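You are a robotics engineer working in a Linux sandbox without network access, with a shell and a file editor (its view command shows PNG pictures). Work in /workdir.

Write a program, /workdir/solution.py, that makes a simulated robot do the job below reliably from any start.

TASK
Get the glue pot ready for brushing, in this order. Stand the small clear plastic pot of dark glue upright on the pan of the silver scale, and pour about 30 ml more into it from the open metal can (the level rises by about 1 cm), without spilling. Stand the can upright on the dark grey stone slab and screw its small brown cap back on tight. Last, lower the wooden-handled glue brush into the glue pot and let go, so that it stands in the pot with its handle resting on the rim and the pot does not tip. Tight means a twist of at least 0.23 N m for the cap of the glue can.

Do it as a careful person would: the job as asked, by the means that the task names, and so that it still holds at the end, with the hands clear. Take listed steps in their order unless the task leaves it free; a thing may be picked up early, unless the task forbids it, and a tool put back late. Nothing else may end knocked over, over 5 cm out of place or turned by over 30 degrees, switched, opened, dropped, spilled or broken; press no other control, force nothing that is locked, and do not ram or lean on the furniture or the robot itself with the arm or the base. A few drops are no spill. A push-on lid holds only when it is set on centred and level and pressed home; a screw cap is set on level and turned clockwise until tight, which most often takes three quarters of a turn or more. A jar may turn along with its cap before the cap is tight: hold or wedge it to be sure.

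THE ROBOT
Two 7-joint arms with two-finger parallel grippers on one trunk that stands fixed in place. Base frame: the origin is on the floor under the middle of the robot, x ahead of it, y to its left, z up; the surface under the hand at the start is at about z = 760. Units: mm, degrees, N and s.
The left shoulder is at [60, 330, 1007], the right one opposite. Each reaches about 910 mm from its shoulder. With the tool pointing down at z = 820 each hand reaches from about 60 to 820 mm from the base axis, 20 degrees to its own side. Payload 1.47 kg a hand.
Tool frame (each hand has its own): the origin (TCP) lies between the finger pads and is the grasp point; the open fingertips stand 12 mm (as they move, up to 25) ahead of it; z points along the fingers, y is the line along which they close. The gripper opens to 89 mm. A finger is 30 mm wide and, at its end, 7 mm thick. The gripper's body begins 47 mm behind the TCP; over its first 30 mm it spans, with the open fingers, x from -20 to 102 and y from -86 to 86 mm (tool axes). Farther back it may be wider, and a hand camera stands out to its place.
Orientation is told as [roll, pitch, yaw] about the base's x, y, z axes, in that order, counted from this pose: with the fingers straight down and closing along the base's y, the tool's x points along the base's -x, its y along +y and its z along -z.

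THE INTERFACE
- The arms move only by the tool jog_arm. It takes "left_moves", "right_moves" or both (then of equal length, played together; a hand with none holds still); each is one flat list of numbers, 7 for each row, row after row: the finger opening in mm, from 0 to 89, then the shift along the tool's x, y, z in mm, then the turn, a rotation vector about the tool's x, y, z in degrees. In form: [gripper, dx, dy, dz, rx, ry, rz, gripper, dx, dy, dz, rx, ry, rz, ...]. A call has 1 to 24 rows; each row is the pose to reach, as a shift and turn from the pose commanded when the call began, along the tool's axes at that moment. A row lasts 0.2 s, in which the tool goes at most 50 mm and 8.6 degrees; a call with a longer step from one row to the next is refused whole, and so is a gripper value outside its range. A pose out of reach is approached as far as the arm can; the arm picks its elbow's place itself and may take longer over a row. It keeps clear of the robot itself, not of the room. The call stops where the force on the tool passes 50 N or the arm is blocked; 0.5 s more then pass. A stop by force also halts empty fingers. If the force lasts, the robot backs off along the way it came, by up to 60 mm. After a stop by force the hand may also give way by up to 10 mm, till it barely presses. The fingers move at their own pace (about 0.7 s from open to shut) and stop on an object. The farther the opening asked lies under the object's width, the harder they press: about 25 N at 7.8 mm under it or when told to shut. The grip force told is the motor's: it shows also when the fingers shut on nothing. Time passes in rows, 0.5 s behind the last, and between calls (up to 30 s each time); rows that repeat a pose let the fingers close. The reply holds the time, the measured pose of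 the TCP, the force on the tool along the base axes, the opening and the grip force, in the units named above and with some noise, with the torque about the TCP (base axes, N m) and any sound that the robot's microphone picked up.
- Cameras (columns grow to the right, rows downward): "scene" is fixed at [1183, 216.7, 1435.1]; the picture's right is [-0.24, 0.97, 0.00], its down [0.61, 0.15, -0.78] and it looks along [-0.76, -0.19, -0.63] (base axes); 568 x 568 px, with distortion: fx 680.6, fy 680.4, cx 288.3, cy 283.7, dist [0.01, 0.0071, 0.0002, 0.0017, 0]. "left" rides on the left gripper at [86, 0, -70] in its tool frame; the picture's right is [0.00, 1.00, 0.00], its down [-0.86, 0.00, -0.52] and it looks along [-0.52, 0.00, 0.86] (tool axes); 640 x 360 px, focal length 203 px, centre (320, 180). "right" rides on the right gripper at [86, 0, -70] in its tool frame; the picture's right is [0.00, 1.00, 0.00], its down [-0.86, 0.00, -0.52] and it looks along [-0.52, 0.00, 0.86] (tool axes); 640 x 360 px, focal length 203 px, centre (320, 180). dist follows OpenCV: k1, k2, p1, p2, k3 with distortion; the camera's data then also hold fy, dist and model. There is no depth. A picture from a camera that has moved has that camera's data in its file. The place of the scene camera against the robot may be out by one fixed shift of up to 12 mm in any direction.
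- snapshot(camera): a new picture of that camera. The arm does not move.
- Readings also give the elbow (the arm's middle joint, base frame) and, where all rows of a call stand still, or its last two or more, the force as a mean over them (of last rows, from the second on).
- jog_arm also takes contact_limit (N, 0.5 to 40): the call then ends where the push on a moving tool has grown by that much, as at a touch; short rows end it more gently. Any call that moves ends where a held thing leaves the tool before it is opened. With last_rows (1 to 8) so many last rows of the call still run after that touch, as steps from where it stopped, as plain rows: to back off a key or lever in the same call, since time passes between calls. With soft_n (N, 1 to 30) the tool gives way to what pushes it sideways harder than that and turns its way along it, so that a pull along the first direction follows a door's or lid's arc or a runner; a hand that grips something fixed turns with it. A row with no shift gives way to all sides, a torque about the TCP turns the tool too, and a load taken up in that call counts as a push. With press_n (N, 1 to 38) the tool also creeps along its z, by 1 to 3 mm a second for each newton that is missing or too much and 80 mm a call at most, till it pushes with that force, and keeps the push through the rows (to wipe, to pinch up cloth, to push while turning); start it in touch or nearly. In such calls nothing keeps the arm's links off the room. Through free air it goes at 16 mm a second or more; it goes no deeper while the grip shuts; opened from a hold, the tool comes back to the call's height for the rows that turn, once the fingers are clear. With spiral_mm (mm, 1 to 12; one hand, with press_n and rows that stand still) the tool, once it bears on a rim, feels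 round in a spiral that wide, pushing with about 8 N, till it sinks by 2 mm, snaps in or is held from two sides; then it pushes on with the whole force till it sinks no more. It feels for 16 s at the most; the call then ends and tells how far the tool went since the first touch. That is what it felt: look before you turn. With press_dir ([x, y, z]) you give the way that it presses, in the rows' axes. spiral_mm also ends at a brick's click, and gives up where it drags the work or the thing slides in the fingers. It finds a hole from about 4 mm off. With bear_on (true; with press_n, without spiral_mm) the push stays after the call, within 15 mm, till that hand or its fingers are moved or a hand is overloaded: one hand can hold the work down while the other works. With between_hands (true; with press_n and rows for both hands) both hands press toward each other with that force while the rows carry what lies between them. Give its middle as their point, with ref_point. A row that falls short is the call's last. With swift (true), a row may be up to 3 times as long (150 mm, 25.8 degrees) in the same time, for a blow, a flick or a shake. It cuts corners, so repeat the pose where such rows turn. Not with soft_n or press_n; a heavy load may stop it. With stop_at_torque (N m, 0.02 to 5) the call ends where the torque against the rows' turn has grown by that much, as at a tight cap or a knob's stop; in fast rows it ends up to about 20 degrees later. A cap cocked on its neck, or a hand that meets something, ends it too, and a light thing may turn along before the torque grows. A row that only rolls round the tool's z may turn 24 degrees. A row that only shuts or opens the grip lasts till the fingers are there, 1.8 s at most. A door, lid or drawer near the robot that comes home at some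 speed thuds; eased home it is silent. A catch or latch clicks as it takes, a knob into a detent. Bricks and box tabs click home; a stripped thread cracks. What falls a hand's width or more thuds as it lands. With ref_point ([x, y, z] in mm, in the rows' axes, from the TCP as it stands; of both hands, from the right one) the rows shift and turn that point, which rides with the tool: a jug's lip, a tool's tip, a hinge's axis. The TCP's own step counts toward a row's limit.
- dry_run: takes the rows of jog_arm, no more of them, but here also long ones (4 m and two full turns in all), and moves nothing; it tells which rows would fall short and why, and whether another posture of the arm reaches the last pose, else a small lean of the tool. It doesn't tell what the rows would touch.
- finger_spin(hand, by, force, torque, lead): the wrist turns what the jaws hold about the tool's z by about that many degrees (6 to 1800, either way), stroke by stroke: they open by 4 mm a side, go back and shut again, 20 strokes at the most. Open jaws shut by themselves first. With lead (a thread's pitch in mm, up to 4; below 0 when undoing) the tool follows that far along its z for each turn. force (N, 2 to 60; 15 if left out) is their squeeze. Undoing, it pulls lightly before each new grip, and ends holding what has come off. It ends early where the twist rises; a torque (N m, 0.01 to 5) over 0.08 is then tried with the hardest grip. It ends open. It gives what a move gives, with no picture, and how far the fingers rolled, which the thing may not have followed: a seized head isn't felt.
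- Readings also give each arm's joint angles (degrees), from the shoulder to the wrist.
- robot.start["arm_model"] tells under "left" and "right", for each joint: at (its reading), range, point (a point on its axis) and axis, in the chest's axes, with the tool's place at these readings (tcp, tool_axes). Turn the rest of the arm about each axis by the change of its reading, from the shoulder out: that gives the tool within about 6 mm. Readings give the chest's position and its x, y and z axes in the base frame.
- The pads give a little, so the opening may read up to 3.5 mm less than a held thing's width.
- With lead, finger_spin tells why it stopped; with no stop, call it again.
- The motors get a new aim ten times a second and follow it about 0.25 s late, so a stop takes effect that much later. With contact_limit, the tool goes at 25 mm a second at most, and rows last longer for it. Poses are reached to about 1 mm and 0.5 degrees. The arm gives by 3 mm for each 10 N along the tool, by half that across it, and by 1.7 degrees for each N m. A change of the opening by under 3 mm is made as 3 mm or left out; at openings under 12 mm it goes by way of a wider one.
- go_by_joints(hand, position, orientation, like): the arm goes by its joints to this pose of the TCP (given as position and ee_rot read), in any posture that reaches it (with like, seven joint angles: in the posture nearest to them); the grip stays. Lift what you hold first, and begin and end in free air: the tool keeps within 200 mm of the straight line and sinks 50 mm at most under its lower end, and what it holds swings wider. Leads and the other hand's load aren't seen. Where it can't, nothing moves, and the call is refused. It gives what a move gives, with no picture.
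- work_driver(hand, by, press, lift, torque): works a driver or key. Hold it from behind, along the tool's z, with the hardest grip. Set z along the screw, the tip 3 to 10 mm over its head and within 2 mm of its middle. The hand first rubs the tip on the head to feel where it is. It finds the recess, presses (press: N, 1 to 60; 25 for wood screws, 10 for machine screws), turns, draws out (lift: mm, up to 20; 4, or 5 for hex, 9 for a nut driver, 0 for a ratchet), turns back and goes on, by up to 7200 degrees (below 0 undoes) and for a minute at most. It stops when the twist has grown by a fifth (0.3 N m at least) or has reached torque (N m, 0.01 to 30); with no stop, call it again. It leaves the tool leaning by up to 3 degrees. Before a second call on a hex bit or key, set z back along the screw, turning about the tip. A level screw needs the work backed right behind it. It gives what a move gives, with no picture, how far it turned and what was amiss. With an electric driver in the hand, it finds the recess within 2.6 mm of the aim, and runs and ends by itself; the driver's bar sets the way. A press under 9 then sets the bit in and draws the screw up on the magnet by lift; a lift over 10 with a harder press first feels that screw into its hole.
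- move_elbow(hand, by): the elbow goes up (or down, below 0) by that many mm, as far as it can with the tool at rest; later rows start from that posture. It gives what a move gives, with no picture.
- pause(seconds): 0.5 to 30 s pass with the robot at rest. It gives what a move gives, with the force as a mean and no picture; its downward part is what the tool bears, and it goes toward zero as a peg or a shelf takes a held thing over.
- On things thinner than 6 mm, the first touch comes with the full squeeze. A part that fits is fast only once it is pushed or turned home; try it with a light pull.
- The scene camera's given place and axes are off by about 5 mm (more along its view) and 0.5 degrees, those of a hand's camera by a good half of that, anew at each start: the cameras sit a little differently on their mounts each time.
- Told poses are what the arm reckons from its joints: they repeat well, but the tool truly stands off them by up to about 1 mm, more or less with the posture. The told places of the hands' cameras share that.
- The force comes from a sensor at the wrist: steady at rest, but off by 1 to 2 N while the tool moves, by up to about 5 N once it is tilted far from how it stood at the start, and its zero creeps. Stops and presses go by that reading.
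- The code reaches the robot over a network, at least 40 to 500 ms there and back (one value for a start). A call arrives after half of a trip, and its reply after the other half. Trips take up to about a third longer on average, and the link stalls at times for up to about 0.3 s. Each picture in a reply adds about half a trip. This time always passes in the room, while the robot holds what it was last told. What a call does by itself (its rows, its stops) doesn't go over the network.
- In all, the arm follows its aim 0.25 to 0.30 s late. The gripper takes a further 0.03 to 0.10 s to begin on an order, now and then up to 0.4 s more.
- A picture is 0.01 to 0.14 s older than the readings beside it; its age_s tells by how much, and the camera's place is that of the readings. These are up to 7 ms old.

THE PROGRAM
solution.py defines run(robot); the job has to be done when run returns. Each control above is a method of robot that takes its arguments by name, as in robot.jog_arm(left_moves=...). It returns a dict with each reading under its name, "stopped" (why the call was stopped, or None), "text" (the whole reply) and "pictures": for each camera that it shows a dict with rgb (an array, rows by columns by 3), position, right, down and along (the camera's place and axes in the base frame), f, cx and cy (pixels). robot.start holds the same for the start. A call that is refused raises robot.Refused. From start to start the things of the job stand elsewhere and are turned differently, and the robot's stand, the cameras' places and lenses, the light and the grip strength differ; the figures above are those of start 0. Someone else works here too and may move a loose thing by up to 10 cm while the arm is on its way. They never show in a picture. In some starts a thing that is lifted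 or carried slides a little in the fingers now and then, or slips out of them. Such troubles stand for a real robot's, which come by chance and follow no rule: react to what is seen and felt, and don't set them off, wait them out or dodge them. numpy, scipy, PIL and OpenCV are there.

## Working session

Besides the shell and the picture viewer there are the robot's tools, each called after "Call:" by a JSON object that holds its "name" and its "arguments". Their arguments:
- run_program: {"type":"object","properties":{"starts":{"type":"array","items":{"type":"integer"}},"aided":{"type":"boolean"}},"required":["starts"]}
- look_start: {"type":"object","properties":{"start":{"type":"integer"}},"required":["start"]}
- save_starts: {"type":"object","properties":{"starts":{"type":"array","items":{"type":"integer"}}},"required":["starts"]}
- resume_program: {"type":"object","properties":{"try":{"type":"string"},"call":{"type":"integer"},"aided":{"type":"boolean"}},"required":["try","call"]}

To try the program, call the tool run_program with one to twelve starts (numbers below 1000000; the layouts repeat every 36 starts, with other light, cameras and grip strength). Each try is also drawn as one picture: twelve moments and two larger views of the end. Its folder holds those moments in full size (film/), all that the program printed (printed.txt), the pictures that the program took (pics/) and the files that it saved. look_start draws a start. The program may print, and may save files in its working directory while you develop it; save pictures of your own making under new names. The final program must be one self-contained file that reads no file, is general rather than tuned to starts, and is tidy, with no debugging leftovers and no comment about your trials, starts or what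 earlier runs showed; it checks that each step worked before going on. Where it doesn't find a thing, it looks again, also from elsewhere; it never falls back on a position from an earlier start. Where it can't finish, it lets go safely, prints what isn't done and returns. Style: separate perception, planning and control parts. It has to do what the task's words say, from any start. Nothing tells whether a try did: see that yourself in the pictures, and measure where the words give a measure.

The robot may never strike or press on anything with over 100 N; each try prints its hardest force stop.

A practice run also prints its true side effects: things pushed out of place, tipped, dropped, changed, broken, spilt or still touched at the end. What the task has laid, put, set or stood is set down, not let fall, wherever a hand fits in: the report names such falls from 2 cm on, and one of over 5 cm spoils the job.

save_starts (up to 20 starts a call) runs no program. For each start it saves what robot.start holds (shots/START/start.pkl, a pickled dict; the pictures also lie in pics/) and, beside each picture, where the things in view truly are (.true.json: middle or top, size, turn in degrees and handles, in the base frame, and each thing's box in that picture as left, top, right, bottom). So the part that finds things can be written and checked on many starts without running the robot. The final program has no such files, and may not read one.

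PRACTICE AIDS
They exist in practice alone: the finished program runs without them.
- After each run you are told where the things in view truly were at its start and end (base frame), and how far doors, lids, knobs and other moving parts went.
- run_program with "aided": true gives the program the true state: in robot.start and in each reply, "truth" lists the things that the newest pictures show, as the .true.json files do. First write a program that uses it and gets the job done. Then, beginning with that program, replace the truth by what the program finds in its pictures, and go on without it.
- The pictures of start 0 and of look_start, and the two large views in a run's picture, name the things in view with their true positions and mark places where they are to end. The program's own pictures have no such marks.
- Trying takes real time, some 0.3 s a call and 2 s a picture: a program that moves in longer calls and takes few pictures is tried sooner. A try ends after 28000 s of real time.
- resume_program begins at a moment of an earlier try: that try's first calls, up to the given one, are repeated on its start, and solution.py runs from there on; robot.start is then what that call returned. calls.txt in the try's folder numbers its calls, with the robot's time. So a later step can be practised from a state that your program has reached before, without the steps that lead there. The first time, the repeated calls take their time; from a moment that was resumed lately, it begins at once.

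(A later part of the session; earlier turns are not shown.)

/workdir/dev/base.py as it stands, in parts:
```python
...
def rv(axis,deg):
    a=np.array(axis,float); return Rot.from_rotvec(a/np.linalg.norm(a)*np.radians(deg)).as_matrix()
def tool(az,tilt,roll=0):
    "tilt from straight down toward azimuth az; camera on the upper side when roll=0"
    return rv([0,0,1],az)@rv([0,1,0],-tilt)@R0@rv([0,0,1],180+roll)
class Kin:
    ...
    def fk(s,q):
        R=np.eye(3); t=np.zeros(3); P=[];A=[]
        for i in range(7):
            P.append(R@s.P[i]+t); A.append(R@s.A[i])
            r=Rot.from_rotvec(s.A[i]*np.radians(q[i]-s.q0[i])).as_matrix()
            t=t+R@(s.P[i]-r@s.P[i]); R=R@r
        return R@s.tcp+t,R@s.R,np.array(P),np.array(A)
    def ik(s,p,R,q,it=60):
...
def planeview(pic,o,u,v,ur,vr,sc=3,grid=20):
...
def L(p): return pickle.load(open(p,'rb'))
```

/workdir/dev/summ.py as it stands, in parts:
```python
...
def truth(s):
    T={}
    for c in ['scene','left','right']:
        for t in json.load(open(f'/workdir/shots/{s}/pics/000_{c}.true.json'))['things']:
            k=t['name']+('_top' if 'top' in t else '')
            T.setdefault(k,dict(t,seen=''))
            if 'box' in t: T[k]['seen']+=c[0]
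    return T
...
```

View /workdir/view/g.png

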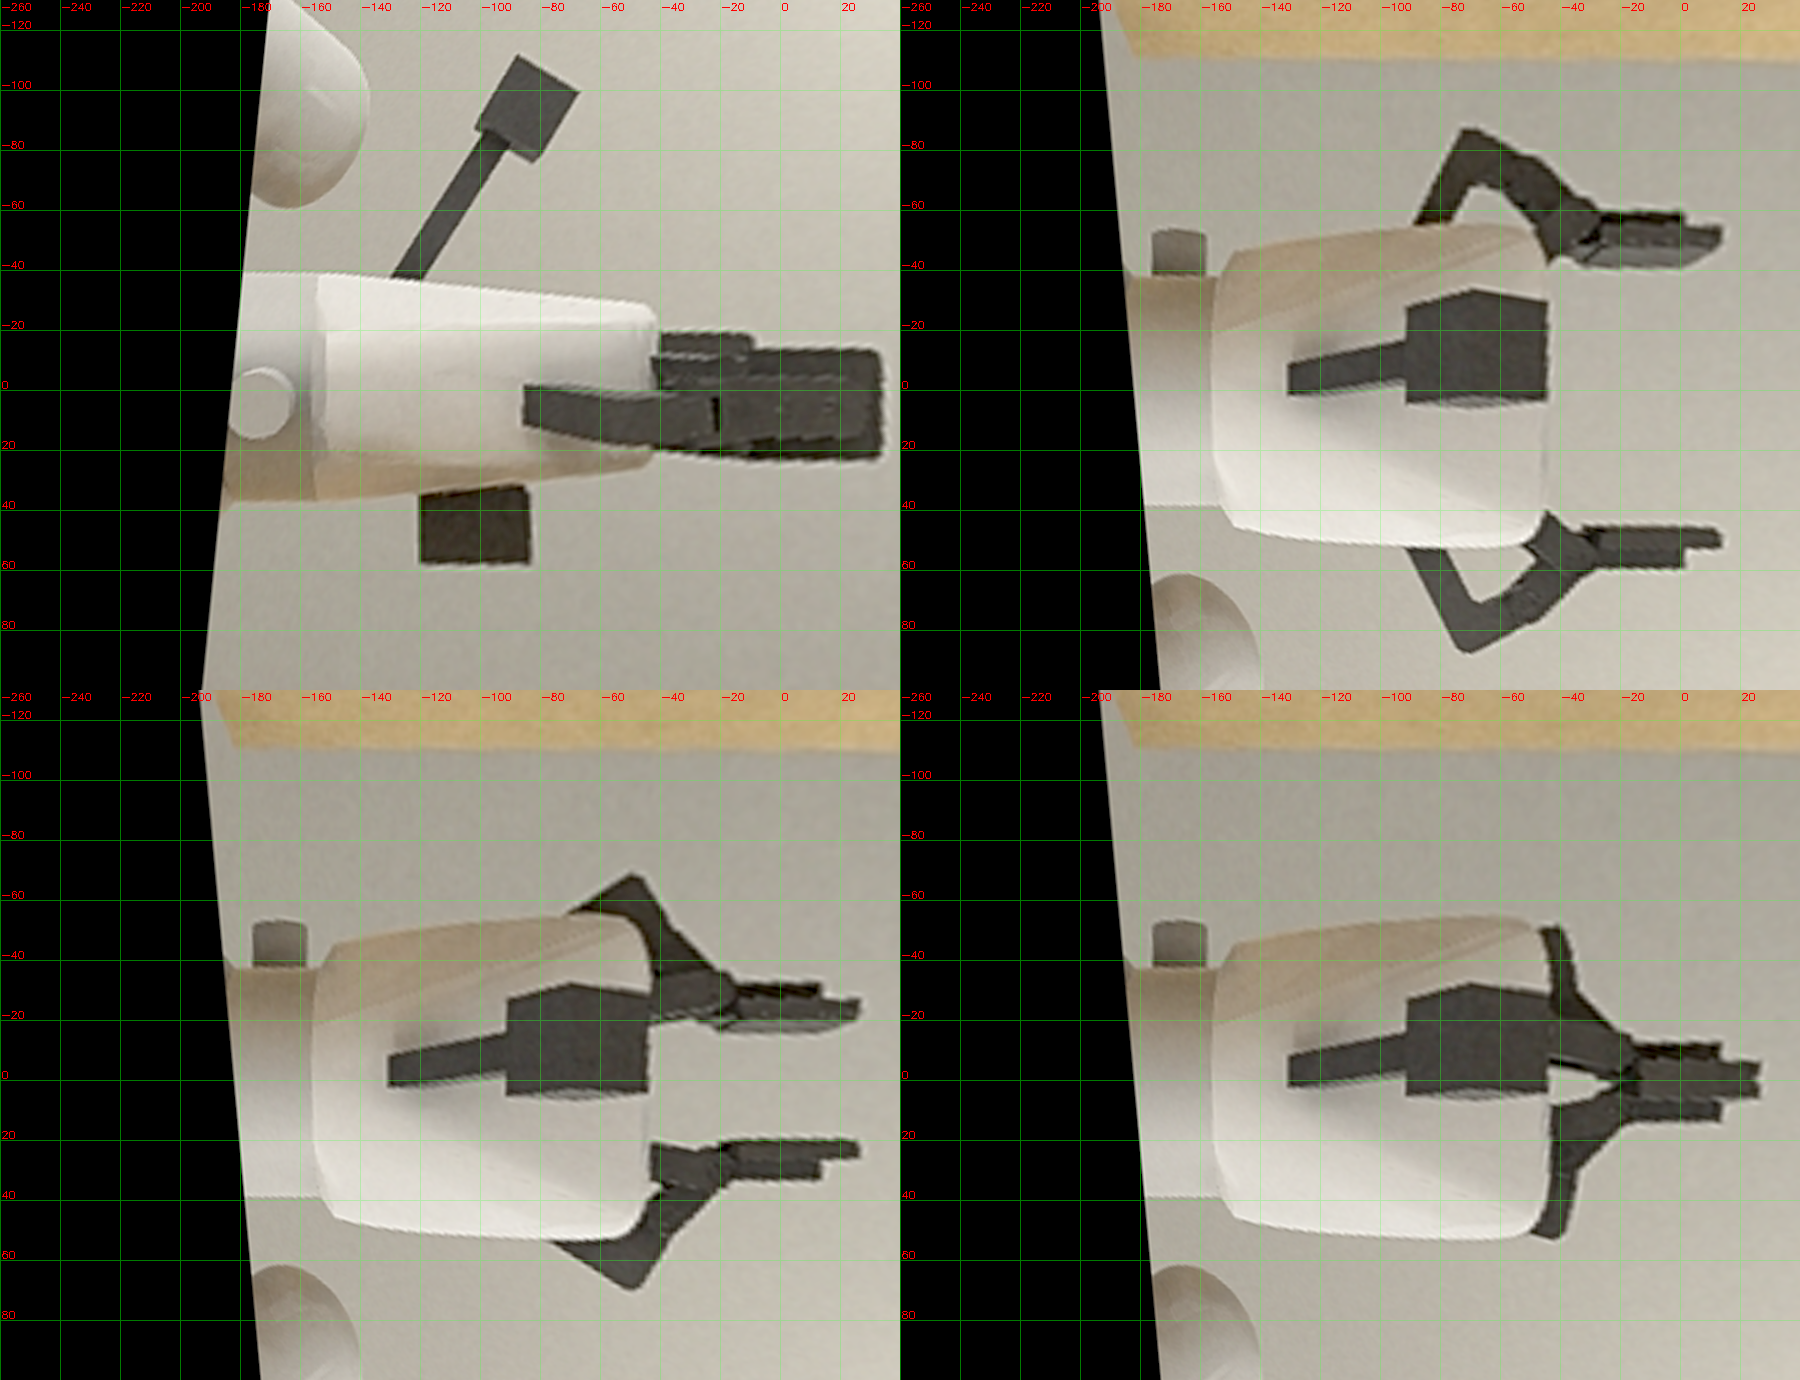

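```bash
cd /workdir; python3 - <<'E'
import sys; sys.path.insert(0,'/workdir/dev')
from base import *
np.set_printoptions(precision=1,suppress=True,linewidth=150)
d=L('shots/0/start.pkl')
K={h:Kin(d['arm_model'][h],np.array(d['chest position'])) for h in['left','right']}
def track(h,q,p,R,n=30):
    p0,Ra,_,_=K[h].fk(q); w=Rot.from_matrix(Ra.T@R).as_rotvec()
    for i in range(1,n+1):
        q,e=K[h].ik(p0+(np.array(p)-p0)*i/n,Ra@Rot.from_rotvec(w*i/n).as_matrix(),q)
    return q,e
print(track('left',d['left_joint angles'],[400,250,1100],tool(0,0,180)),[41.6, -27.0, -21.3, 118.7, -9.4, 86.6, -157.2])
print(track('right',d['right_joint angles'],[480,-160,1050],rv([1,0,0],60)@tool(0,0,180)),[89.5, -56.7, -74.0, 131.5, 4.6, 48.2, -167.4])
print(track('left',[131.3,-68.4,-87.3,154.4,7.1,-75.3,-70.9],[520,100,1050],tool(0,90)),[175.2, -33.0, -120.5, 138.8, 42.5, -94.8, -35.2])
print(K['left'].fk([175.2, -33.0, -120.5, 138.8, 42.5, -94.8, -35.2])[0])
# can profile
ims=[]
for s,c in [(0,'scene'),(9,'scene'),(2,'scene')]:
    dd=L(f'shots/{s}/start.pkl'); pic=dd['pictures'][c]
    t=[t for t in json.load(open(f'shots/{s}/pics/000_scene.true.json'))['things'] if t['name']=='refill can of glue'][0]
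    o=np.array(t['centre']); o[2]=760; v=o-pic['position']; u=np.array([-v[1],v[0],0]); u/=np.linalg.norm(u)
    ims.append(planeview(pic,o,u,[0,0,-1],(-60,60),(-190,40),sc=4,grid=10))
cv2.imwrite('view/g.png',np.hstack(ims))
E
```

```text
(array([  41.8,  -26.9,  -21.5,  118.6,   -9.5,   86.7, -157. ]), np.float64(0.020247895410700333)) [41.6, -27.0, -21.3, 118.7, -9.4, 86.6, -157.2]
(array([  86.8,  -49. ,  -73.4,  131.1,   14.9,   49.4, -175. ]), np.float64(0.24045831860492123)) [89.5, -56.7, -74.0, 131.5, 4.6, 48.2, -167.4]
(array([ 174.5,  -33.5, -119.3,  138.6,   42.8,  -95. ,  -36.2]), np.float64(0.27639188244989216)) [175.2, -33.0, -120.5, 138.8, 42.5, -94.8, -35.2]
[ 520.3  100.1 1049.7]
```

View /workdir/view/g.png

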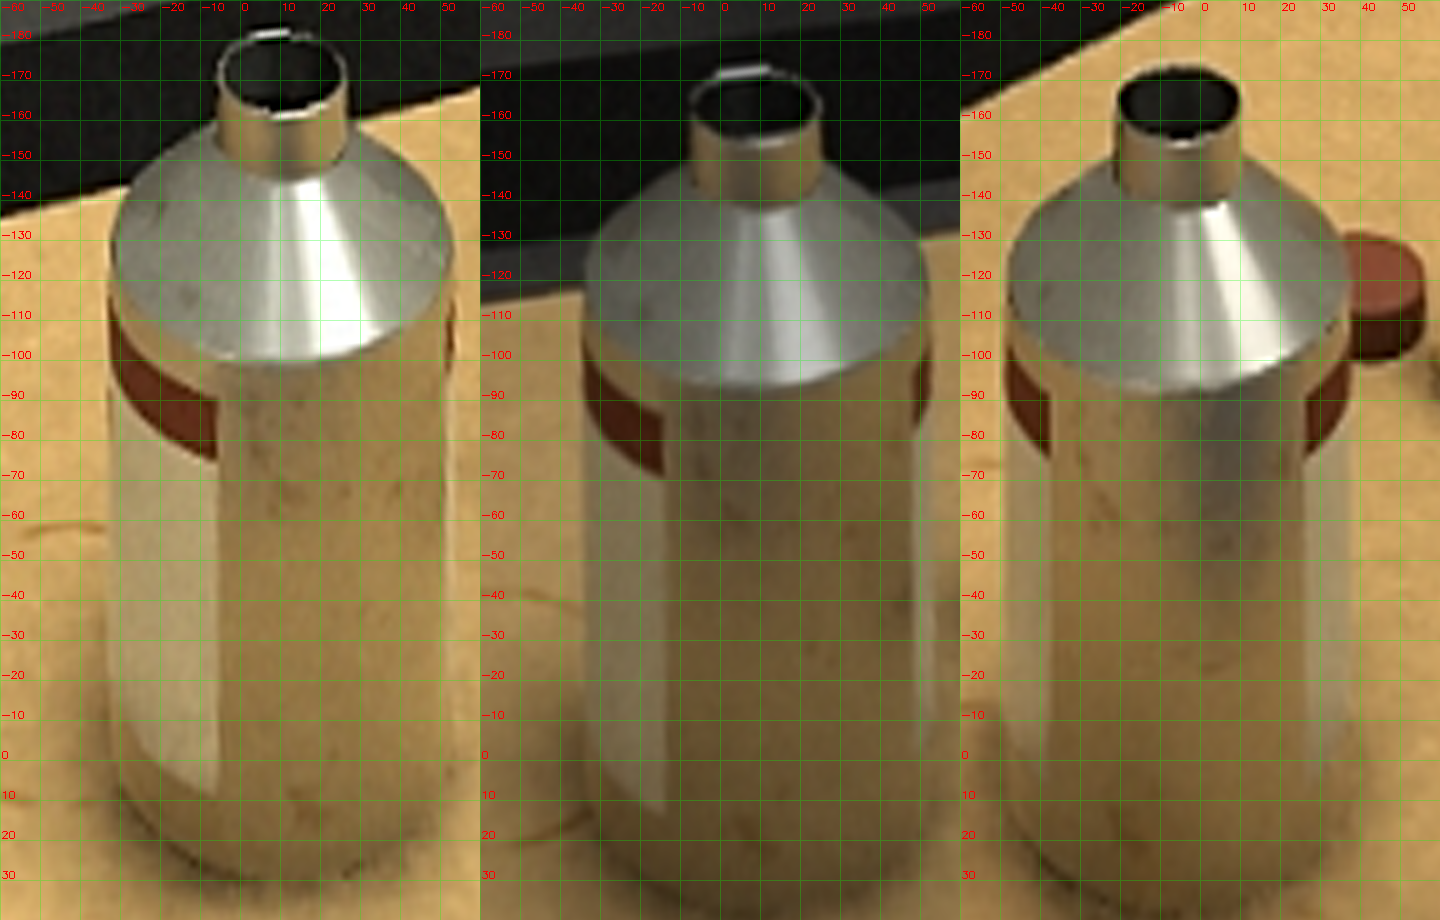

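```bash
cd /workdir; cat >> dev/base.py <<'E'
def track(K,q,p,R,n=20):
    p0,Ra,_,_=K.fk(q); w=Rot.from_matrix(Ra.T@R).as_rotvec()
    for i in range(1,n+1):
        q,e=K.ik(p0+(np.array(p)-p0)*i/n,Ra@Rot.from_rotvec(w*i/n).as_matrix(),q)
    return q,e
def hv(az): return np.array([np.cos(np.radians(az)),np.sin(np.radians(az)),0])
UP=np.array([0,0,1.])
E
python3 - <<'E'
import sys; sys.path.insert(0,'/workdir/dev')
from base import *
from summ import truth
np.set_printoptions(precision=0,suppress=True,linewidth=150)
for s in [0,12,14,9]:
  d=L(f'shots/{s}/start.pkl'); T=truth(s)
  K={h:Kin(d['arm_model'][h],np.array(d['chest position'])) for h in['left','right']}
  k=K['left']; can=np.array(T['refill can of glue']['centre']); can[2]=860; pan=np.array(T['glue scale pan_top']['top']); slab=np.array(T['granite slab_top']['top'])
  az=np.degrees(np.arctan2(can[1]-330,can[0]-60))
  print('start',s,az)
  def show(n,q,e):
    P=k.fk(q)[2]; print('  ',n,q,round(e,1),'elbow',P[3],'wrist',P[4])
  q,e=k.ik(can-80*hv(az)+100*UP,tool(az,60),[-az,-30,0,130,0,20,0]); show('pre',q,e)
  q,e=track(k,q,can,tool(az,60)); show('grasp',q,e); qg=q
  for paz in [-50,-30,-10]:
    a=hv(paz); dirn=np.array([a[1],-a[0],0]); q=qg
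    lip=pan+[-20,-20,62+35]
    for t in [0,45,90,110]:
      Q=rv(a,t); R=Q@tool(paz,60); p=lip+(UP*60 if t==0 else 0)-Q@(UP*66+dirn*16)
      q,e=track(k,q,p,R); show(f'pour {paz} {t}',q,e)
E
```

```text
start 0 -44.36575528557388
   pre [ 44.  -3.  -0. 160.  -0. -37.   0.] 0.0 elbow [  87.  304. 1302.] wrist [ 234.  160. 1018.]
   grasp [ 44.  28.  -0. 141.  -0. -50.   0.] 0.1 elbow [ 192.  201. 1240.] wrist [291. 104. 918.]
   pour -50 0 [ -5.  39. -16. 115. -81. -62.  33.] 0.0 elbow [ 282.  364. 1202.] wrist [484. 475. 937.]
   pour -50 45 [  4.  46. -19. 126. -42. -70. -32.] 0.2 elbow [ 306.  331. 1175.] wrist [426. 427. 859.]
   pour -50 90 [ 13.  55. -24. 123. -20. -93. -71.] 0.1 elbow [ 325.  289. 1137.] wrist [425. 400. 819.]
   pour -50 110 [ -11.   55.    4.  121.  -30.  -95. -109.] 0.3 elbow [ 326.  375. 1132.] wrist [427. 369. 796.]
   pour -30 0 [  2.  30. -16. 136. -51. -55.  20.] 0.0 elbow [ 249.  336. 1237.] wrist [403. 411. 930.]
   pour -30 45 [ 22.  44. -26. 138. -11. -71. -31.] 0.1 elbow [ 288.  261. 1185.] wrist [376. 359. 860.]
   pour -30 90 [ 36.  57. -34. 133.  13. -88. -61.] 0.1 elbow [ 296.  197. 1131.] wrist [384. 343. 824.]
   pour -30 110 [ 40.  64. -38. 130.  21. -95. -73.] 0.3 elbow [ 298.  176. 1099.] wrist [395. 348. 809.]
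   pour -10 0 [ 18.  25. -16. 147. -11. -52.   9.] 0.0 elbow [ 225.  292. 1252.] wrist [356. 322. 928.]
   pour -10 45 [ 41.  44. -28. 142.  24. -62. -30.] 0.2 elbow [ 255.  194. 1187.] wrist [352. 278. 860.]
   pour -10 90 [ 57.  60. -39. 136.  47. -70. -62.] 0.1 elbow [ 238.  119. 1118.] wrist [365. 264. 824.]
   pour -10 110 [ 60.  69. -43. 132.  53. -74. -75.] 0.0 elbow [ 232.   98. 1078.] wrist [374. 271. 807.]
start 12 -47.130952887104925
   pre [ 47.   2.   0. 153.   0. -36.  -0.] 0.0 elbow [ 104.  283. 1298.] wrist [ 248.  127. 1018.]
   grasp [ 47.  31.   0. 134.   0. -46.  -0.] 0.1 elbow [ 194.  186. 1230.] wrist [303.  69. 918.]
   pour -50 0 [  1.  31. -15. 132. -72. -60.  23.] 0.0 elbow [ 256.  342. 1231.] wrist [423. 420. 932.]
   pour -50 45 [ 13.  42. -19. 139. -33. -75. -37.] 0.2 elbow [ 292.  295. 1191.] wrist [372. 371. 857.]
   pour -50 90 [ 12.  49. -11. 135. -16. -95. -83.] 6.5 elbow [ 313.  289. 1159.] wrist [370. 336. 816.]
   pour -50 110 [ -25.   58.   27.  134.  -32.  -95. -132.] 0.3 elbow [ 317.  422. 1125.] wrist [365. 292. 802.]
   pour -30 0 [ 12.  24. -16. 149. -38. -57.  11.] 0.0 elbow [ 224.  310. 1255.] wrist [346. 352. 928.]
   pour -30 45 [ 31.  41. -23. 148.   0. -75. -33.] 0.1 elbow [ 266.  228. 1196.] wrist [325. 306. 859.]
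   pour -30 90 [ 45.  54. -31. 142.  23. -90. -63.] 0.1 elbow [ 265.  162. 1142.] wrist [334. 292. 824.]
   pour -30 110 [ 53.  64. -39. 139.  32. -95. -70.] 0.3 elbow [ 254.  125. 1101.] wrist [345. 301. 811.]
   pour -10 0 [ 30.  21. -14. 156.   3. -56.   6.] 0.3 elbow [ 199.  266. 1262.] wrist [304. 267. 927.]
   pour -10 45 [ 50.  41. -23. 148.  37. -65. -32.] 0.1 elbow [ 224.  169. 1197.] wrist [303. 224. 859.]
   pour -10 90 [ 64.  56. -32. 140.  58. -72. -68.] 0.1 elbow [ 204.  104. 1136.] wrist [318. 208. 821.]
   pour -10 110 [ 67.  63. -36. 137.  62. -77. -81.] 0.0 elbow [ 197.   83. 1102.] wrist [328. 214. 803.]
start 14 -29.40418865334673
   pre [ 29.   2.  -0. 154.  -0. -36.   0.] 0.0 elbow [ 114.  299. 1298.] wrist [ 298.  196. 1018.]
   grasp [ 29.  31.  -0. 135.  -0. -46.   0.] 0.1 elbow [ 230.  234. 1231.] wrist [368. 157. 918.]
   pour -50 0 [-15.  54.  -1.  80. -97. -53.  55.] 0.0 elbow [ 318.  400. 1138.] wrist [606. 481. 955.]
   pour -50 45 [-11.  53.  -2. 102. -49. -52. -29.] 0.2 elbow [ 321.  381. 1140.] wrist [528. 430. 860.]
   pour -50 90 [  1.  60. -11. 101. -25. -76. -73.] 0.1 elbow [ 339.  335. 1110.] wrist [524. 397. 818.]
   pour -50 110 [  4.  65. -14.  96. -20. -86. -88.] 0.0 elbow [ 347.  322. 1087.] wrist [536. 394. 800.]
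   pour -30 0 [-13.  40.   2. 112. -59. -41.  27.] 0.0 elbow [ 282.  378. 1199.] wrist [509. 418. 934.]
   pour -30 45 [ 15.  50. -20. 117. -13. -57. -29.] 0.2 elbow [ 311.  282. 1160.] wrist [477. 360. 860.]
   pour -30 90 [ 30.  62. -34. 112.  11. -74. -63.] 0.1 elbow [ 316.  215. 1105.] wrist [484. 342. 823.]
   pour -30 110 [ 34.  69. -39. 108.  19. -81. -75.] 0.0 elbow [ 319.  198. 1072.] wrist [495. 345. 807.]
   pour -10 0 [  7.  34.  -6. 127. -13. -41.   9.] 0.2 elbow [ 265.  310. 1222.] wrist [455. 321. 927.]
   pour -10 45 [ 37.  51. -30. 122.  21. -50. -30.] 0.2 elbow [ 281.  196. 1155.] wrist [452. 277. 860.]
   pour -10 90 [ 55.  71. -48. 116.  46. -54. -61.] 0.1 elbow [ 259.  117. 1067.] wrist [465. 265. 824.]
   pour -10 110 [ 58.  81. -54. 112.  54. -57. -75.] 0.0 elbow [ 251.  102. 1020.] wrist [474. 271. 807.]
start 9 -48.915056987548404
   pre [ 49.  15.  -0. 136.  -0. -30.   0.] 0.1 elbow [ 142.  236. 1277.] wrist [ 298.   57. 1018.]
   grasp [ 49.  40.  -0. 115.  -0. -35.   0.] 0.1 elbow [ 211.  157. 1197.] wrist [350.  -3. 918.]
   pour -50 0 [ -8.  42.   3. 107. -78. -46.  36.] 0.0 elbow [ 292.  359. 1190.] wrist [537. 376. 939.]
   pour -50 45 [ 11.  48. -11. 118. -30. -60. -34.] 0.2 elbow [ 309.  292. 1166.] wrist [475. 325. 858.]
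   pour -50 90 [ 24.  57. -21. 114.  -7. -81. -71.] 0.1 elbow [ 316.  235. 1125.] wrist [475. 300. 819.]
   pour -50 110 [ 28.  63. -25. 109.  -2. -91. -85.] 0.0 elbow [ 320.  219. 1100.] wrist [487. 299. 801.]
   pour -30 0 [  8.  33.  -5. 128. -35. -44.  16.] 0.0 elbow [ 261.  305. 1225.] wrist [449. 307. 929.]
   pour -30 45 [ 36.  47. -25. 127.   4. -59. -30.] 0.2 elbow [ 274.  203. 1171.] wrist [426. 259. 860.]
   pour -30 90 [ 52.  62. -39. 121.  27. -71. -61.] 0.1 elbow [ 258.  131. 1106.] wrist [434. 243. 824.]
   pour -30 110 [ 56.  71. -44. 118.  35. -77. -74.] 0.0 elbow [ 253.  112. 1069.] wrist [445. 248. 808.]
   pour -10 0 [ 31.  31. -14. 134.   7. -43.   6.] 0.0 elbow [ 232.  239. 1232.] wrist [404. 217. 927.]
   pour -10 45 [ 59.  52. -35. 126.  41. -45. -33.] 0.2 elbow [ 218.  125. 1154.] wrist [403. 174. 859.]
   pour -10 90 [ 76.  75. -51. 118.  67. -44. -70.] 0.1 elbow [ 172.   57. 1049.] wrist [419. 155. 820.]
   pour -10 110 [ 78.  85. -55. 114.  74. -48. -86.] 0.0 elbow [ 165.   51. 1005.] wrist [430. 159. 801.]
```

```bash
cd /workdir; cat > dev/plan0.py <<'E'
from base import *
def skew(a): return np.array([[0,-a[2],a[1]],[a[2],0,-a[0]],[-a[1],a[0],0]])
def hand_spheres(gap):
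    g=gap/2; knee=52+34*gap/89; kz=-45-25*(gap/89)**2
    S=[(0,y,-72,27) for y in(-27,0,27)]+[(0,y,-105,33) for y in(-20,20)]+[(0,0,-140,46),(0,0,-185,45),(0,0,-247,45),(-42,0,-102,23),(93,0,-87,21),(60,0,-110,12)]
    S+=[(0,s*(knee-10),kz,13) for s in(-1,1)]+[(0,s*(g+9),-25,16) for s in(-1,1)]
    return np.array(S,float)
class Arm:
    def __init__(s,m,chest):
        s.q0=np.array(m['at']); s.lo,s.hi=np.array(m['range']).T; s.P=np.array(m['point'])+chest; s.A=np.array(m['axis']); s.A/=np.linalg.norm(s.A,axis=1)[:,None]
        s.tcp=np.array(m['tcp'])+chest; s.R=Rot.from_matrix(np.array(m['tool_axes']).T).as_matrix(); s.K=[skew(a) for a in s.A]; s.K2=[k@k for k in s.K]
    def fk(s,q):
        n=len(q); a=np.radians(q-s.q0); sn,cs=np.sin(a),1-np.cos(a)
        R=np.broadcast_to(np.eye(3),(n,3,3)); t=np.zeros((n,3)); P=np.empty((n,7,3)); A=np.empty((n,7,3))
        for i in range(7):
            P[:,i]=R@s.P[i]+t; A[:,i]=R@s.A[i]
            R=R@(np.eye(3)+sn[:,i,None,None]*s.K[i]+cs[:,i,None,None]*s.K2[i]); t=P[:,i]-R@s.P[i]
        return R@s.tcp+t,R@s.R,P,A
    def ik(s,p,R,q,it):
        for k in range(it+1):
            pp,RR,P,A=s.fk(q); E=R@RR.transpose(0,2,1)
            e=np.concatenate([p-pp,200*Rot.from_matrix(E,).as_rotvec()],1) if it>6 else np.concatenate([p-pp,100*np.stack([E[:,2,1]-E[:,1,2],E[:,0,2]-E[:,2,0],E[:,1,0]-E[:,0,1]],1)],1)
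            if k==it: break
            J=np.concatenate([np.cross(A,pp[:,None]-P),200*A],2)
            dq=np.degrees((J@np.linalg.solve(J.transpose(0,2,1)@J+100*np.eye(6),e[...,None]))[...,0])
            dq*=np.minimum(1,25/(np.abs(dq).max(1,keepdims=True)+1e-9))
            q=np.clip(q+dq,s.lo,s.hi)
        return q,np.linalg.norm(e,axis=1)
    def spheres(s,q,gap):
        p,R,P,A=s.fk(q); H=hand_spheres(gap); C=[p[:,None]+(R@H[:,:3].T).transpose(0,2,1)]
        el,w=P[:,3],P[:,4]; L=[w+35*A[:,5],w-35*A[:,5],el+35*A[:,3],el-35*A[:,3]]; r=[48,48,60,60]
        top=w+A[:,4]*np.sum((el-w)*A[:,4],1,keepdims=True)
        for f in(.25,.5,.75): L.append(w+(top-w)*f); r.append(52)
        L.append((P[:,0]+el)/2); r.append(65)
        return np.concatenate(C+[np.stack(L,1)],1),np.r_[H[:,3],r]
def clear(C,r,obst):
    d=C[...,2]-760
    for o in obst:
        xy=C[...,:2]-o['c'][:2]
        if 'r' in o: h=np.linalg.norm(xy,axis=-1)-o['r']
        else:
            l=np.abs(xy@rv(UP,o['yaw'])[:2,:2])-o['half']; h=np.linalg.norm(np.maximum(l,0),axis=-1)+np.minimum(l.max(-1),0)
        v=C[...,2]-o['top']; d=np.minimum(d,np.hypot(np.maximum(h,0),np.maximum(v,0))+np.minimum(np.maximum(h,v),0))
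    return (d-r).min(-1)
def sweep(arm,q,way,obst,gap):
    "way: list of (p(N,3),R(N,3,3)); returns final q, min clearance, min margin, max err"
    cl=np.full(len(q),1e3); mg=cl.copy(); er=np.zeros(len(q))
    for p,R in way:
        p0,Ra,_,_=arm.fk(q); p=np.broadcast_to(p,p0.shape); w=Rot.from_matrix(Ra.transpose(0,2,1)@R).as_rotvec()
        n=int(np.ceil(max(np.percentile(np.linalg.norm(p-p0,axis=1),90)/60,np.percentile(np.linalg.norm(w,axis=1),90)/.25,1)))
        for i in range(1,n+1):
            q,e=arm.ik(p0+(p-p0)*i/n,Ra@Rot.from_rotvec(w*i/n).as_matrix(),q,3)
            er=np.maximum(er,e); mg=np.minimum(mg,np.minimum(q-arm.lo,arm.hi-q).min(1)); cl=np.minimum(cl,clear(*arm.spheres(q,gap),obst))
    return q,cl,mg,er
E
cat > dev/search1.py <<'E'
from plan0 import *
from summ import truth
import itertools,time,sys
np.set_printoptions(precision=0,suppress=True,linewidth=170)
rng=np.random.default_rng(0)
for s in [0,12,14,9,19,13,15]:
  t0=time.time()
  d=L(f'/workdir/shots/{s}/start.pkl'); T=truth(s)
  arm=Arm(d['arm_model']['left'],np.array(d['chest position']))
  can=np.array(T['refill can of glue']['centre']); can[2]=760; pan=np.array(T['glue scale pan_top']['top']); slab=np.array(T['granite slab_top']['top']); pot=pan+[-20,-20,0]
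  obst=[dict(c=pot,r=34,top=840),dict(c=pan-[18,0,0],yaw=0,half=[110,85],top=778),dict(c=slab,yaw=T['granite slab_top']['yaw'],half=[100,100],top=790)]
  az0=np.degrees(np.arctan2(can[1]-330,can[0]-60)); spot=slab+[-50,0,1]; az1=np.degrees(np.arctan2(spot[1]-330,spot[0]-60))
  print('start',s)
  for tilt,h,roll,side in itertools.product([60,75],[100],[0,180],[1,-1]):
    if tilt==75: h=80
    N=500
    gaz=az0+rng.uniform(-35,35,N); paz=rng.uniform(-70,30,N); saz=az1+rng.uniform(-30,30,N)
    TT=lambda a: np.array([tool(x,tilt,roll) for x in a]); HV=lambda a: np.array([hv(x) for x in a])
    q=rng.uniform([-30,-60,-120,60,-175,-90,-175],[140,100,120,160,175,120,175],(N,7))
    g=can+UP*h; Rg=TT(gaz); Rp=TT(paz); Rs=TT(saz)
    q,e=arm.ik(g-90*HV(gaz)+60*UP,Rg,q,25); q0=q
    way=[(g-90*HV(gaz),Rg),(g,Rg),(g+110*UP,Rg)]
    a=HV(paz); dirn=side*np.stack([a[:,1],-a[:,0],a[:,2]],1)
    def pp(t):
        Q=Rot.from_rotvec(a*np.radians(t*side)).as_matrix(); lip=pot+UP*(62+np.interp(t,[0,60,90,110],[190,70,35,25]))
        return lip-(Q@(UP*(166-h)+dirn*16)[...,None])[...,0],Q@Rp
    way+=[pp(t) for t in(0,60,90,110,60,0)]+[(spot+UP*(h+80),Rs),(spot+UP*h,Rs)]
    q,cl,mg,er=sweep(arm,q,way,obst,86)
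    sc=np.minimum(cl,3*mg)-1000*(np.maximum(e,er)>3)
    print(' tilt',tilt,'roll',roll,'side',side,'n ok',(sc>15).sum())
    for i in np.argsort(-sc)[:1]: print('      cl %.0f mg %.0f'%(cl[i],mg[i]),'gaz %.0f paz %.0f saz %.0f'%(gaz[i]-az0,paz[i],saz[i]-az1),q0[i],q[i])
  print(time.time()-t0)
E
cd dev; python3 search1.py
```

```text
start 0
 tilt 60 roll 0 side 1 n ok 0
      cl -6 mg 0 gaz 34 paz 8 saz -27 [ -42.  -79.   78.  129. -102.  -33.  175.] [-127.  -73.  107.   91.  -45.  -79.   77.]
 tilt 60 roll 0 side -1 n ok 0
      cl -6 mg 22 gaz -24 paz -29 saz -24 [ 137.   18. -108.  146.  114.   49. -129.] [ 148.  -70.  -97.  108.   63.  -26. -128.]
 tilt 60 roll 180 side 1 n ok 0
      cl -6 mg 8 gaz -32 paz -6 saz 17 [ 134.  -40. -119.  133. -101.  -23. -148.] [ 148.  -63. -104.  114. -137.   58.  -81.]
 tilt 60 roll 180 side -1 n ok 0
      cl -6 mg 32 gaz 34 paz -20 saz 1 [136.  47. -66. 124. 130. -20. 121.] [ 92.  65. -74. 111. 140.  34.  93.]
 tilt 75 roll 0 side 1 n ok 0
      cl -0 mg 0 gaz 4 paz 27 saz -24 [124. 114. -88. 158.  -9. -79. 115.] [  59.  113. -101.   97.    6.  -88.  104.]
 tilt 75 roll 0 side -1 n ok 0
      cl 1 mg 6 gaz -26 paz -25 saz 23 [ 113.   82.  -85.  155.  162.  109. -106.] [ 96.  90. -76.  98. 164.   5. -74.]
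 tilt 75 roll 180 side 1 n ok 0
      cl -8 mg 9 gaz -24 paz -24 saz -9 [ 125.  -73. -106.  157.  -15.  -31.  107.] [ 153.  -76. -113.  119.   -1.  -50.  112.]
 tilt 75 roll 180 side -1 n ok 0
      cl -8 mg 8 gaz 34 paz 7 saz 29 [ 144.   83.  -88.  124. -142.  -13.   49.] [  92.   76.  -77.   96. -135.   -1.   32.]
11.884651184082031
start 12
 tilt 60 roll 0 side 1 n ok 0
      cl -6 mg 9 gaz -10 paz 6 saz 10 [103.  70. -89. 141. -42. -85.  75.] [ 52.  67. -67.  79. -62. -28. 113.]
 tilt 60 roll 0 side -1 n ok 0
      cl -6 mg 29 gaz 22 paz -30 saz -5 [146.  68. -82. 135. 123.  13. -48.] [ 65.  71. -68.  85. 132.  35. -80.]
 tilt 60 roll 180 side 1 n ok 0
      cl -6 mg 5 gaz 12 paz 4 saz -5 [ 136.  -18.  -84.  142. -133.   34.  -50.] [ 159.  -62. -129.   78. -123.   12. -100.]
 tilt 60 roll 180 side -1 n ok 0
      cl -6 mg 29 gaz -10 paz -34 saz -21 [-34.  58.  91. 150.  36. -49. 101.] [-13.  56.  49.  85.  53.  -6.  84.]
 tilt 75 roll 0 side 1 n ok 0
      cl 1 mg 3 gaz -9 paz 27 saz 24 [-93. -51. 124. 146. -19. -87.  39.] [-115.  -81.  121.   86.   43.  -17.   31.]
 tilt 75 roll 0 side -1 n ok 0
      cl 1 mg 8 gaz -15 paz -32 saz -26 [ 126.   59.  -85.  152.  158.   78. -117.] [  54.   69.  -60.   89.  151.   64. -113.]
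 tilt 75 roll 180 side 1 n ok 0
      cl -8 mg 4 gaz -34 paz -37 saz 6 [-51.  80.  69. 138. -62.  -8. 145.] [  1.  67.  38.  86.  17. -49. 136.]
 tilt 75 roll 180 side -1 n ok 0
      cl -8 mg 4 gaz 33 paz 6 saz -14 [141. 103. -99. 132. -81. -30.  -6.] [  42.  109. -108.   74.    1.  -63.  -70.]
10.71598768234253
start 14
 tilt 60 roll 0 side 1 n ok 0
      cl -6 mg 7 gaz -34 paz -19 saz 12 [ 28.  31. -34. 123. -79. -66.  38.] [ 51.  55. -40.  90. -21. -16.  54.]
 tilt 60 roll 0 side -1 n ok 0
      cl -6 mg 1 gaz -19 paz -16 saz -5 [ -26.   -1.   47.  140.  122.   29. -139.] [  16.   53.   14.   62.  161.   -7. -172.]
 tilt 60 roll 180 side 1 n ok 0
      cl -6 mg 4 gaz -14 paz 7 saz -8 [  80.   71.  -88.  139.  -43.  -90. -108.] [ 47.  76. -73.  67. -51. -50. -76.]
 tilt 60 roll 180 side -1 n ok 0
      cl -6 mg 11 gaz 26 paz -23 saz -12 [-47. -91.  94. 137. 108.  29. 164.] [-108.  -90.   92.   88.  145.   56.  110.]
 tilt 75 roll 0 side 1 n ok 0
      cl 1 mg 19 gaz 33 paz 28 saz 21 [128.  82. -90. 140. -57. -11. 140.] [ 71.  98. -96.  84. -43. -25. 140.]
 tilt 75 roll 0 side -1 n ok 0
      cl 1 mg 8 gaz -4 paz 26 saz 10 [ 62.  38. -40. 151. -10. -80.  23.] [ 48.  64. -28.  88.  19. -38.  15.]
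 tilt 75 roll 180 side 1 n ok 0
      cl -8 mg 16 gaz -28 paz -26 saz -22 [-67.  67.  85. 130. 133.   4. -28.] [-19.  78.  71.  68. 129.  -3. -20.]
 tilt 75 roll 180 side -1 n ok 0
      cl -8 mg 28 gaz 27 paz 18 saz -14 [ 124.   70.  -70.  148.   29.  -26. -122.] [  38.   72.  -43.   76.  -27.  -54. -125.]
10.219972372055054
start 9
 tilt 60 roll 0 side 1 n ok 0
      cl -6 mg 6 gaz -22 paz -26 saz -25 [ 53.  33. -31. 117. -65. -53.  44.] [ 27.  63. -16.  56. -89. -41.  82.]
 tilt 60 roll 0 side -1 n ok 0
      cl -6 mg 11 gaz 29 paz -8 saz 25 [ 38.  44.  45. 106.  69. -67. -53.] [ 38.  66.  26.  54.  83. -46. -84.]
 tilt 60 roll 180 side 1 n ok 0
      cl -6 mg 30 gaz 8 paz -0 saz -13 [-65. -68.  91. 130. -43. -52. -85.] [-124.  -74.  112.   70.  -51.  -54.  -86.]
 tilt 60 roll 180 side -1 n ok 0
      cl -6 mg 0 gaz -4 paz 14 saz -22 [  -5.   23.   52.  118. -169.   12.  -30.] [   7.   65.   37.   52. -164.  -21.  -59.]
 tilt 75 roll 0 side 1 n ok 0
      cl 1 mg 4 gaz -27 paz 20 saz -5 [ 56.  52. -38. 112. -47. -81.  37.] [ 44.  60. -21.  91. -15. -48.  26.]
 tilt 75 roll 0 side -1 n ok 0
      cl 1 mg 19 gaz -7 paz 17 saz -8 [ 72.  43. -36. 132. -18. -70.  27.] [ 43.  61. -23.  89. -20. -49.  30.]
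 tilt 75 roll 180 side 1 n ok 0
      cl -8 mg 3 gaz -32 paz 11 saz -20 [-34.  79.  70. 125. -43. -11. 133.] [ -9.  75.  54.  93. -28. -27. 143.]
 tilt 75 roll 180 side -1 n ok 0
      cl -8 mg 1 gaz 31 paz 13 saz -7 [ 126.  109. -106.  113.  -79.  -37.    1.] [  65.  114. -112.   84.   -2.  -60.  -59.]
10.483633995056152
start 19
 tilt 60 roll 0 side 1 n ok 0
      cl -6 mg 38 gaz 30 paz 8 saz 12 [122.  49. -82. 127. -52.  -5. 109.] [ 26.  59. -20.  64. -63.  -1.  83.]
 tilt 60 roll 0 side -1 n ok 0
      cl -6 mg 13 gaz -30 paz -10 saz 19 [  92.   34.  -73.  125.  114.   63. -120.] [ 52.  78. -58.  63.  65.   8.  -2.]
 tilt 60 roll 180 side 1 n ok 0
      cl -6 mg 14 gaz 14 paz -9 saz -13 [ -34.   71.   91.  135. -138.   69.  -87.] [ -22.   90.   80.   62. -106.   23. -157.]
 tilt 60 roll 180 side -1 n ok 0
      cl -6 mg 18 gaz -16 paz -26 saz -17 [113.  94. -95. 137. 148.  85. 100.] [ 53.  95. -94.  69. 148.  57. 114.]
 tilt 75 roll 0 side 1 n ok 0
      cl 1 mg 4 gaz -33 paz 3 saz 26 [ 50.  59. -46. 106. -50. -90.  42.] [ 57.  93. -73.  67.  36.  -2.  50.]
 tilt 75 roll 0 side -1 n ok 0
      cl 1 mg 9 gaz -1 paz -35 saz 7 [ -4.  48.  51. 139.   3. -68. -37.] [ 12.  74.  27.  62.  25. -36. -43.]
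 tilt 75 roll 180 side 1 n ok 0
      cl -8 mg 6 gaz 26 paz 24 saz 13 [ -57.  -71.  111.  135.   27.  -25. -125.] [-132.  -81.  123.   72.    8.  -23. -127.]
 tilt 75 roll 180 side -1 n ok 0
      cl -8 mg 0 gaz -23 paz -37 saz -22 [ 139.  -75. -105.  138.   -8.  -30.  107.] [ 161.  -87. -109.   71.   -2.  -10.  105.]
10.46471381187439
start 13
 tilt 60 roll 0 side 1 n ok 0
      cl -6 mg 0 gaz 3 paz -11 saz 29 [ 81.  11. -37. 156.   3. -45.   7.] [ 63.  74. -59.  72.  30.   8.  35.]
 tilt 60 roll 0 side -1 n ok 0
      cl -6 mg 0 gaz -12 paz -23 saz -27 [-33.  21.  63. 154. -17. -39. -15.] [-12.  69.  52.  75. -14.   4. -44.]
 tilt 60 roll 180 side 1 n ok 0
      cl -6 mg 29 gaz -24 paz -8 saz -3 [ -56.   59.   78.  132. -126.    2. -125.] [ -16.   76.   65.   70. -120.   23. -119.]
 tilt 60 roll 180 side -1 n ok 0
      cl -6 mg 18 gaz 24 paz -21 saz -4 [139.  59. -78. 132. 126.   2. 125.] [ 63.  75. -67.  72. 127.  31. 109.]
 tilt 75 roll 0 side 1 n ok 0
      cl 1 mg 11 gaz 11 paz 5 saz -23 [ 95.  38. -42. 152.  21. -67.  25.] [ 14.  84. -18.  32. -64. -41.  69.]
 tilt 75 roll 0 side -1 n ok 0
      cl 1 mg 11 gaz -35 paz -46 saz 17 [-38.  54.  49. 128. -87. -37.   5.] [ 27.  74.  19.  57.  44. -42. -49.]
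 tilt 75 roll 180 side 1 n ok 0
      cl -8 mg 3 gaz 5 paz -53 saz 18 [-21. 104.  86. 147.   4. -93.  81.] [ 15. 100. 100.  45.   5. -54.  79.]
 tilt 75 roll 180 side -1 n ok 0
      cl -8 mg 28 gaz 18 paz 14 saz -14 [ -51.  -68.  109.  154.   13.  -45. -114.] [-146.  -80.  131.   58.  -29.  -48. -113.]
11.068460464477539
start 15
 tilt 60 roll 0 side 1 n ok 0
      cl -6 mg 19 gaz 27 paz 2 saz 19 [  90.  -10.  -37.  148. -108.   43.  133.] [  68.   46.  -42.   87. -116.   -0.  149.]
 tilt 60 roll 0 side -1 n ok 0
      cl -6 mg 28 gaz 33 paz -24 saz 1 [148.  68. -80. 146.  77.   6.   9.] [ 94.  74. -75.  99. 137.  35. -75.]
 tilt 60 roll 180 side 1 n ok 0
      cl -6 mg 17 gaz 23 paz -9 saz 16 [ -47.   54.  104.  154. -124.   78.  -67.] [ -16.   68.   74.  101. -137.   54.  -88.]
 tilt 60 roll 180 side -1 n ok 0
      cl -6 mg 4 gaz -21 paz -65 saz 13 [-60.  78. 104. 154.  58. -43.  61.] [  8.  70.  69.  87.  46. -59.  95.]
 tilt 75 roll 0 side 1 n ok 0
      cl 1 mg 9 gaz 8 paz 22 saz -13 [ 77.  31. -28. 161.  19. -78.  17.] [ 44.  57. -23.  98. -27. -57.  30.]
 tilt 75 roll 0 side -1 n ok 0
      cl 1 mg 7 gaz -1 paz -44 saz 19 [ -39.  106.   84.  160.    4.  -88. -104.] [   8.  107.   98.   86.    0.  -76. -101.]
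 tilt 75 roll 180 side 1 n ok 0
      cl -8 mg 1 gaz -33 paz -43 saz -11 [ 107.  -77. -110.  152.  -46.  -10.  127.] [ 174.  -68. -127.  106.   -8.  -43.  133.]
 tilt 75 roll 180 side -1 n ok 0
      cl -8 mg 5 gaz 21 paz -9 saz 25 [ 129.   56.  -63.  160.   35.  -45. -134.] [  91.   78.  -63.  104.   27.  -22. -130.]
11.328318119049072
```

```bash
cd /workdir/dev; sed -i 's/cl=np.minimum(cl,clear(\*arm.spheres(q,gap),obst))/C,r=arm.spheres(q,gap); k=r>=45; cl=np.minimum(cl,clear(C[:,k],r[k],obst))/' plan0.py; sed -i 's/for s in \[0,12,14,9,19,13,15\]/for s in [0,12,14,9]/; s/\[60,75\]/[60]/; s/N=500/N=1200/; s/\[:1\]/[:2]/' search1.py; python3 search1.py
```

```text
start 0
 tilt 60 roll 0 side 1 n ok 55
      cl 50 mg 19 gaz 19 paz -4 saz -21 [ 140.  -62.  -80.  153. -131.   76.  105.] [ 138.  -77. -105.  105. -120.   16.   44.]
      cl 50 mg 17 gaz -5 paz 1 saz 16 [ -61.   90.   91.  153. -138.   51.   61.] [ -36.   87.   88.  117. -148.   71.   82.]
 tilt 60 roll 0 side -1 n ok 73
      cl 50 mg 19 gaz -15 paz -9 saz -3 [ -40.  -36.   76.  151.  128.   51. -119.] [-101.  -44.  123.  108.  142.   25. -112.]
      cl 50 mg 25 gaz 32 paz -17 saz -3 [-28. -77.  98. 141.  88.  14.   0.] [-86. -75.  99. 114. 142.  46. -80.]
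 tilt 60 roll 180 side 1 n ok 56
      cl 50 mg 23 gaz 34 paz 1 saz -9 [ -19.   65.   98.  144. -123.  101.  -65.] [ -44.   85.   83.  111. -136.   35. -121.]
      cl 50 mg 24 gaz -34 paz -48 saz -15 [-69.   0.  94. 140.  96.  44.  48.] [  3.  31.  27. 102. 142.   9.  18.]
 tilt 60 roll 180 side -1 n ok 85
      cl 50 mg 18 gaz 16 paz 28 saz 12 [ 110.  -14.  -59.  147. -127.   34.  -46.] [  47.   30.  -22.  102. -147.   10.  -17.]
      cl 50 mg 21 gaz -20 paz -22 saz -9 [124.  91. -98. 155. 144.  96.  91.] [ 94.  93. -89. 117. 148.  64. 107.]
11.538018703460693
start 12
 tilt 60 roll 0 side 1 n ok 57
      cl 50 mg 18 gaz -22 paz -13 saz 20 [ -52.   68.   81.  134. -123.   12.   48.] [ -22.   71.   71.   86. -133.   55.   90.]
      cl 50 mg 32 gaz 31 paz 26 saz 27 [ -16.   75.   96.  141. -133.  102.  106.] [ -22.   84.   84.   86. -143.   71.   86.]
 tilt 60 roll 0 side -1 n ok 72
      cl 50 mg 18 gaz 3 paz -25 saz -4 [145.  95. -92. 148. 141.  57. -60.] [ 70.  94. -90.  89. 143.  50. -61.]
      cl 50 mg 22 gaz 10 paz -17 saz -20 [146.  61. -87. 140. 141.  25. -81.] [ 55.  62. -59.  85. 127.  47. -96.]
 tilt 60 roll 180 side 1 n ok 52
      cl 50 mg 27 gaz -24 paz -68 saz -6 [ 63.   1. -27. 138. 112.  33.  45.] [ 47.  52. -36.  80. 124.  18.  78.]
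      cl 50 mg 28 gaz -32 paz -69 saz -29 [ 58.   5. -28. 135. 100.  43.  49.] [ 38.  51. -34.  81. 110.  43.  74.]
 tilt 60 roll 180 side -1 n ok 60
      cl 50 mg 17 gaz -13 paz -20 saz 1 [131.  82. -96. 149. 141.  79.  92.] [ 71.  89. -85.  86. 136.  40. 122.]
      cl 50 mg 26 gaz 33 paz 26 saz 13 [110.   7. -47. 134. -96.  37. -48.] [ 51.  61. -58.  81. -62. -19. -74.]
9.746238708496094
start 14
 tilt 60 roll 0 side 1 n ok 50
      cl 50 mg 19 gaz 9 paz 6 saz 5 [ -60.   83.   95.  150. -142.   71.   84.] [ -26.   91.   87.   87. -142.   48.   64.]
      cl 50 mg 19 gaz -26 paz 1 saz 3 [ 112.  -62. -103.  133. -113.    3.   37.] [ 156.  -77. -106.   84. -133.   36.   72.]
 tilt 60 roll 0 side -1 n ok 93
      cl 50 mg 20 gaz -15 paz -9 saz 18 [ 117.   29.  -96.  144.  128.   45. -122.] [ 62.  64. -43.  78.  78.  -4. -29.]
      cl 50 mg 21 gaz 1 paz -15 saz -24 [127.  57. -92. 145. 141.  37. -94.] [ 60.  66. -64.  83. 129.  55. -95.]
 tilt 60 roll 180 side 1 n ok 62
      cl 50 mg 27 gaz -32 paz -63 saz -10 [ 33.   4. -20. 136. 101.  42.  48.] [ 38.  48. -16.  78. 117.  13.  70.]
      cl 50 mg 17 gaz -33 paz -50 saz -14 [  8.   4.   4. 135.  97.  42.  48.] [ 18.  48.  12.  76. 106.   5.  60.]
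 tilt 60 roll 180 side -1 n ok 70
      cl 50 mg 21 gaz -25 paz -6 saz 0 [ 63.   1. -46. 139. 111.  35.  45.] [ 43.  52. -20.  72. 127.   3.  70.]
      cl 50 mg 20 gaz -26 paz -8 saz -4 [ 99.   7. -83. 139. 111.  41.  48.] [ 60.  59. -49.  80. 126.  23.  89.]
11.54650616645813
start 9
 tilt 60 roll 0 side 1 n ok 84
      cl 50 mg 21 gaz 16 paz -12 saz -18 [ -20.   54.   84.  129. -132.   60.  104.] [ -13.   72.   61.   81. -103.    7.   41.]
      cl 50 mg 25 gaz -1 paz -3 saz 8 [ -33.   81.   89.  130. -139.   50.   72.] [ -17.   83.   82.   91. -140.   49.   73.]
 tilt 60 roll 0 side -1 n ok 92
      cl 50 mg 20 gaz 25 paz -19 saz 1 [120.  51. -63. 106. 143.  -9. -84.] [ 76.  60. -53.  83. 128.  19. -87.]
      cl 50 mg 21 gaz 7 paz -23 saz 8 [131.  64. -82. 125. 137.  29. -78.] [ 84.  73. -67.  84. 125.  20. -64.]
 tilt 60 roll 180 side 1 n ok 94
      cl 50 mg 19 gaz -27 paz -67 saz 19 [ 53.  16. -15. 120. 107.  36.  52.] [ 61.  60. -27.  61. 134. -17.  81.]
      cl 50 mg 20 gaz -32 paz -61 saz -19 [ 27.  18.  10. 118.  96.  36.  54.] [ 27.  44.  11.  82. 102.  13.  61.]
 tilt 60 roll 180 side -1 n ok 105
      cl 50 mg 20 gaz -29 paz -17 saz -14 [ 85.  25. -54. 121. 110.  51.  57.] [ 64.  50. -40.  86. 122.  30.  76.]
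      cl 50 mg 20 gaz -32 paz -18 saz -21 [ 88.  30. -60. 119. 109.  59.  59.] [ 65.  53. -46.  86. 121.  41.  76.]
11.04621148109436
```

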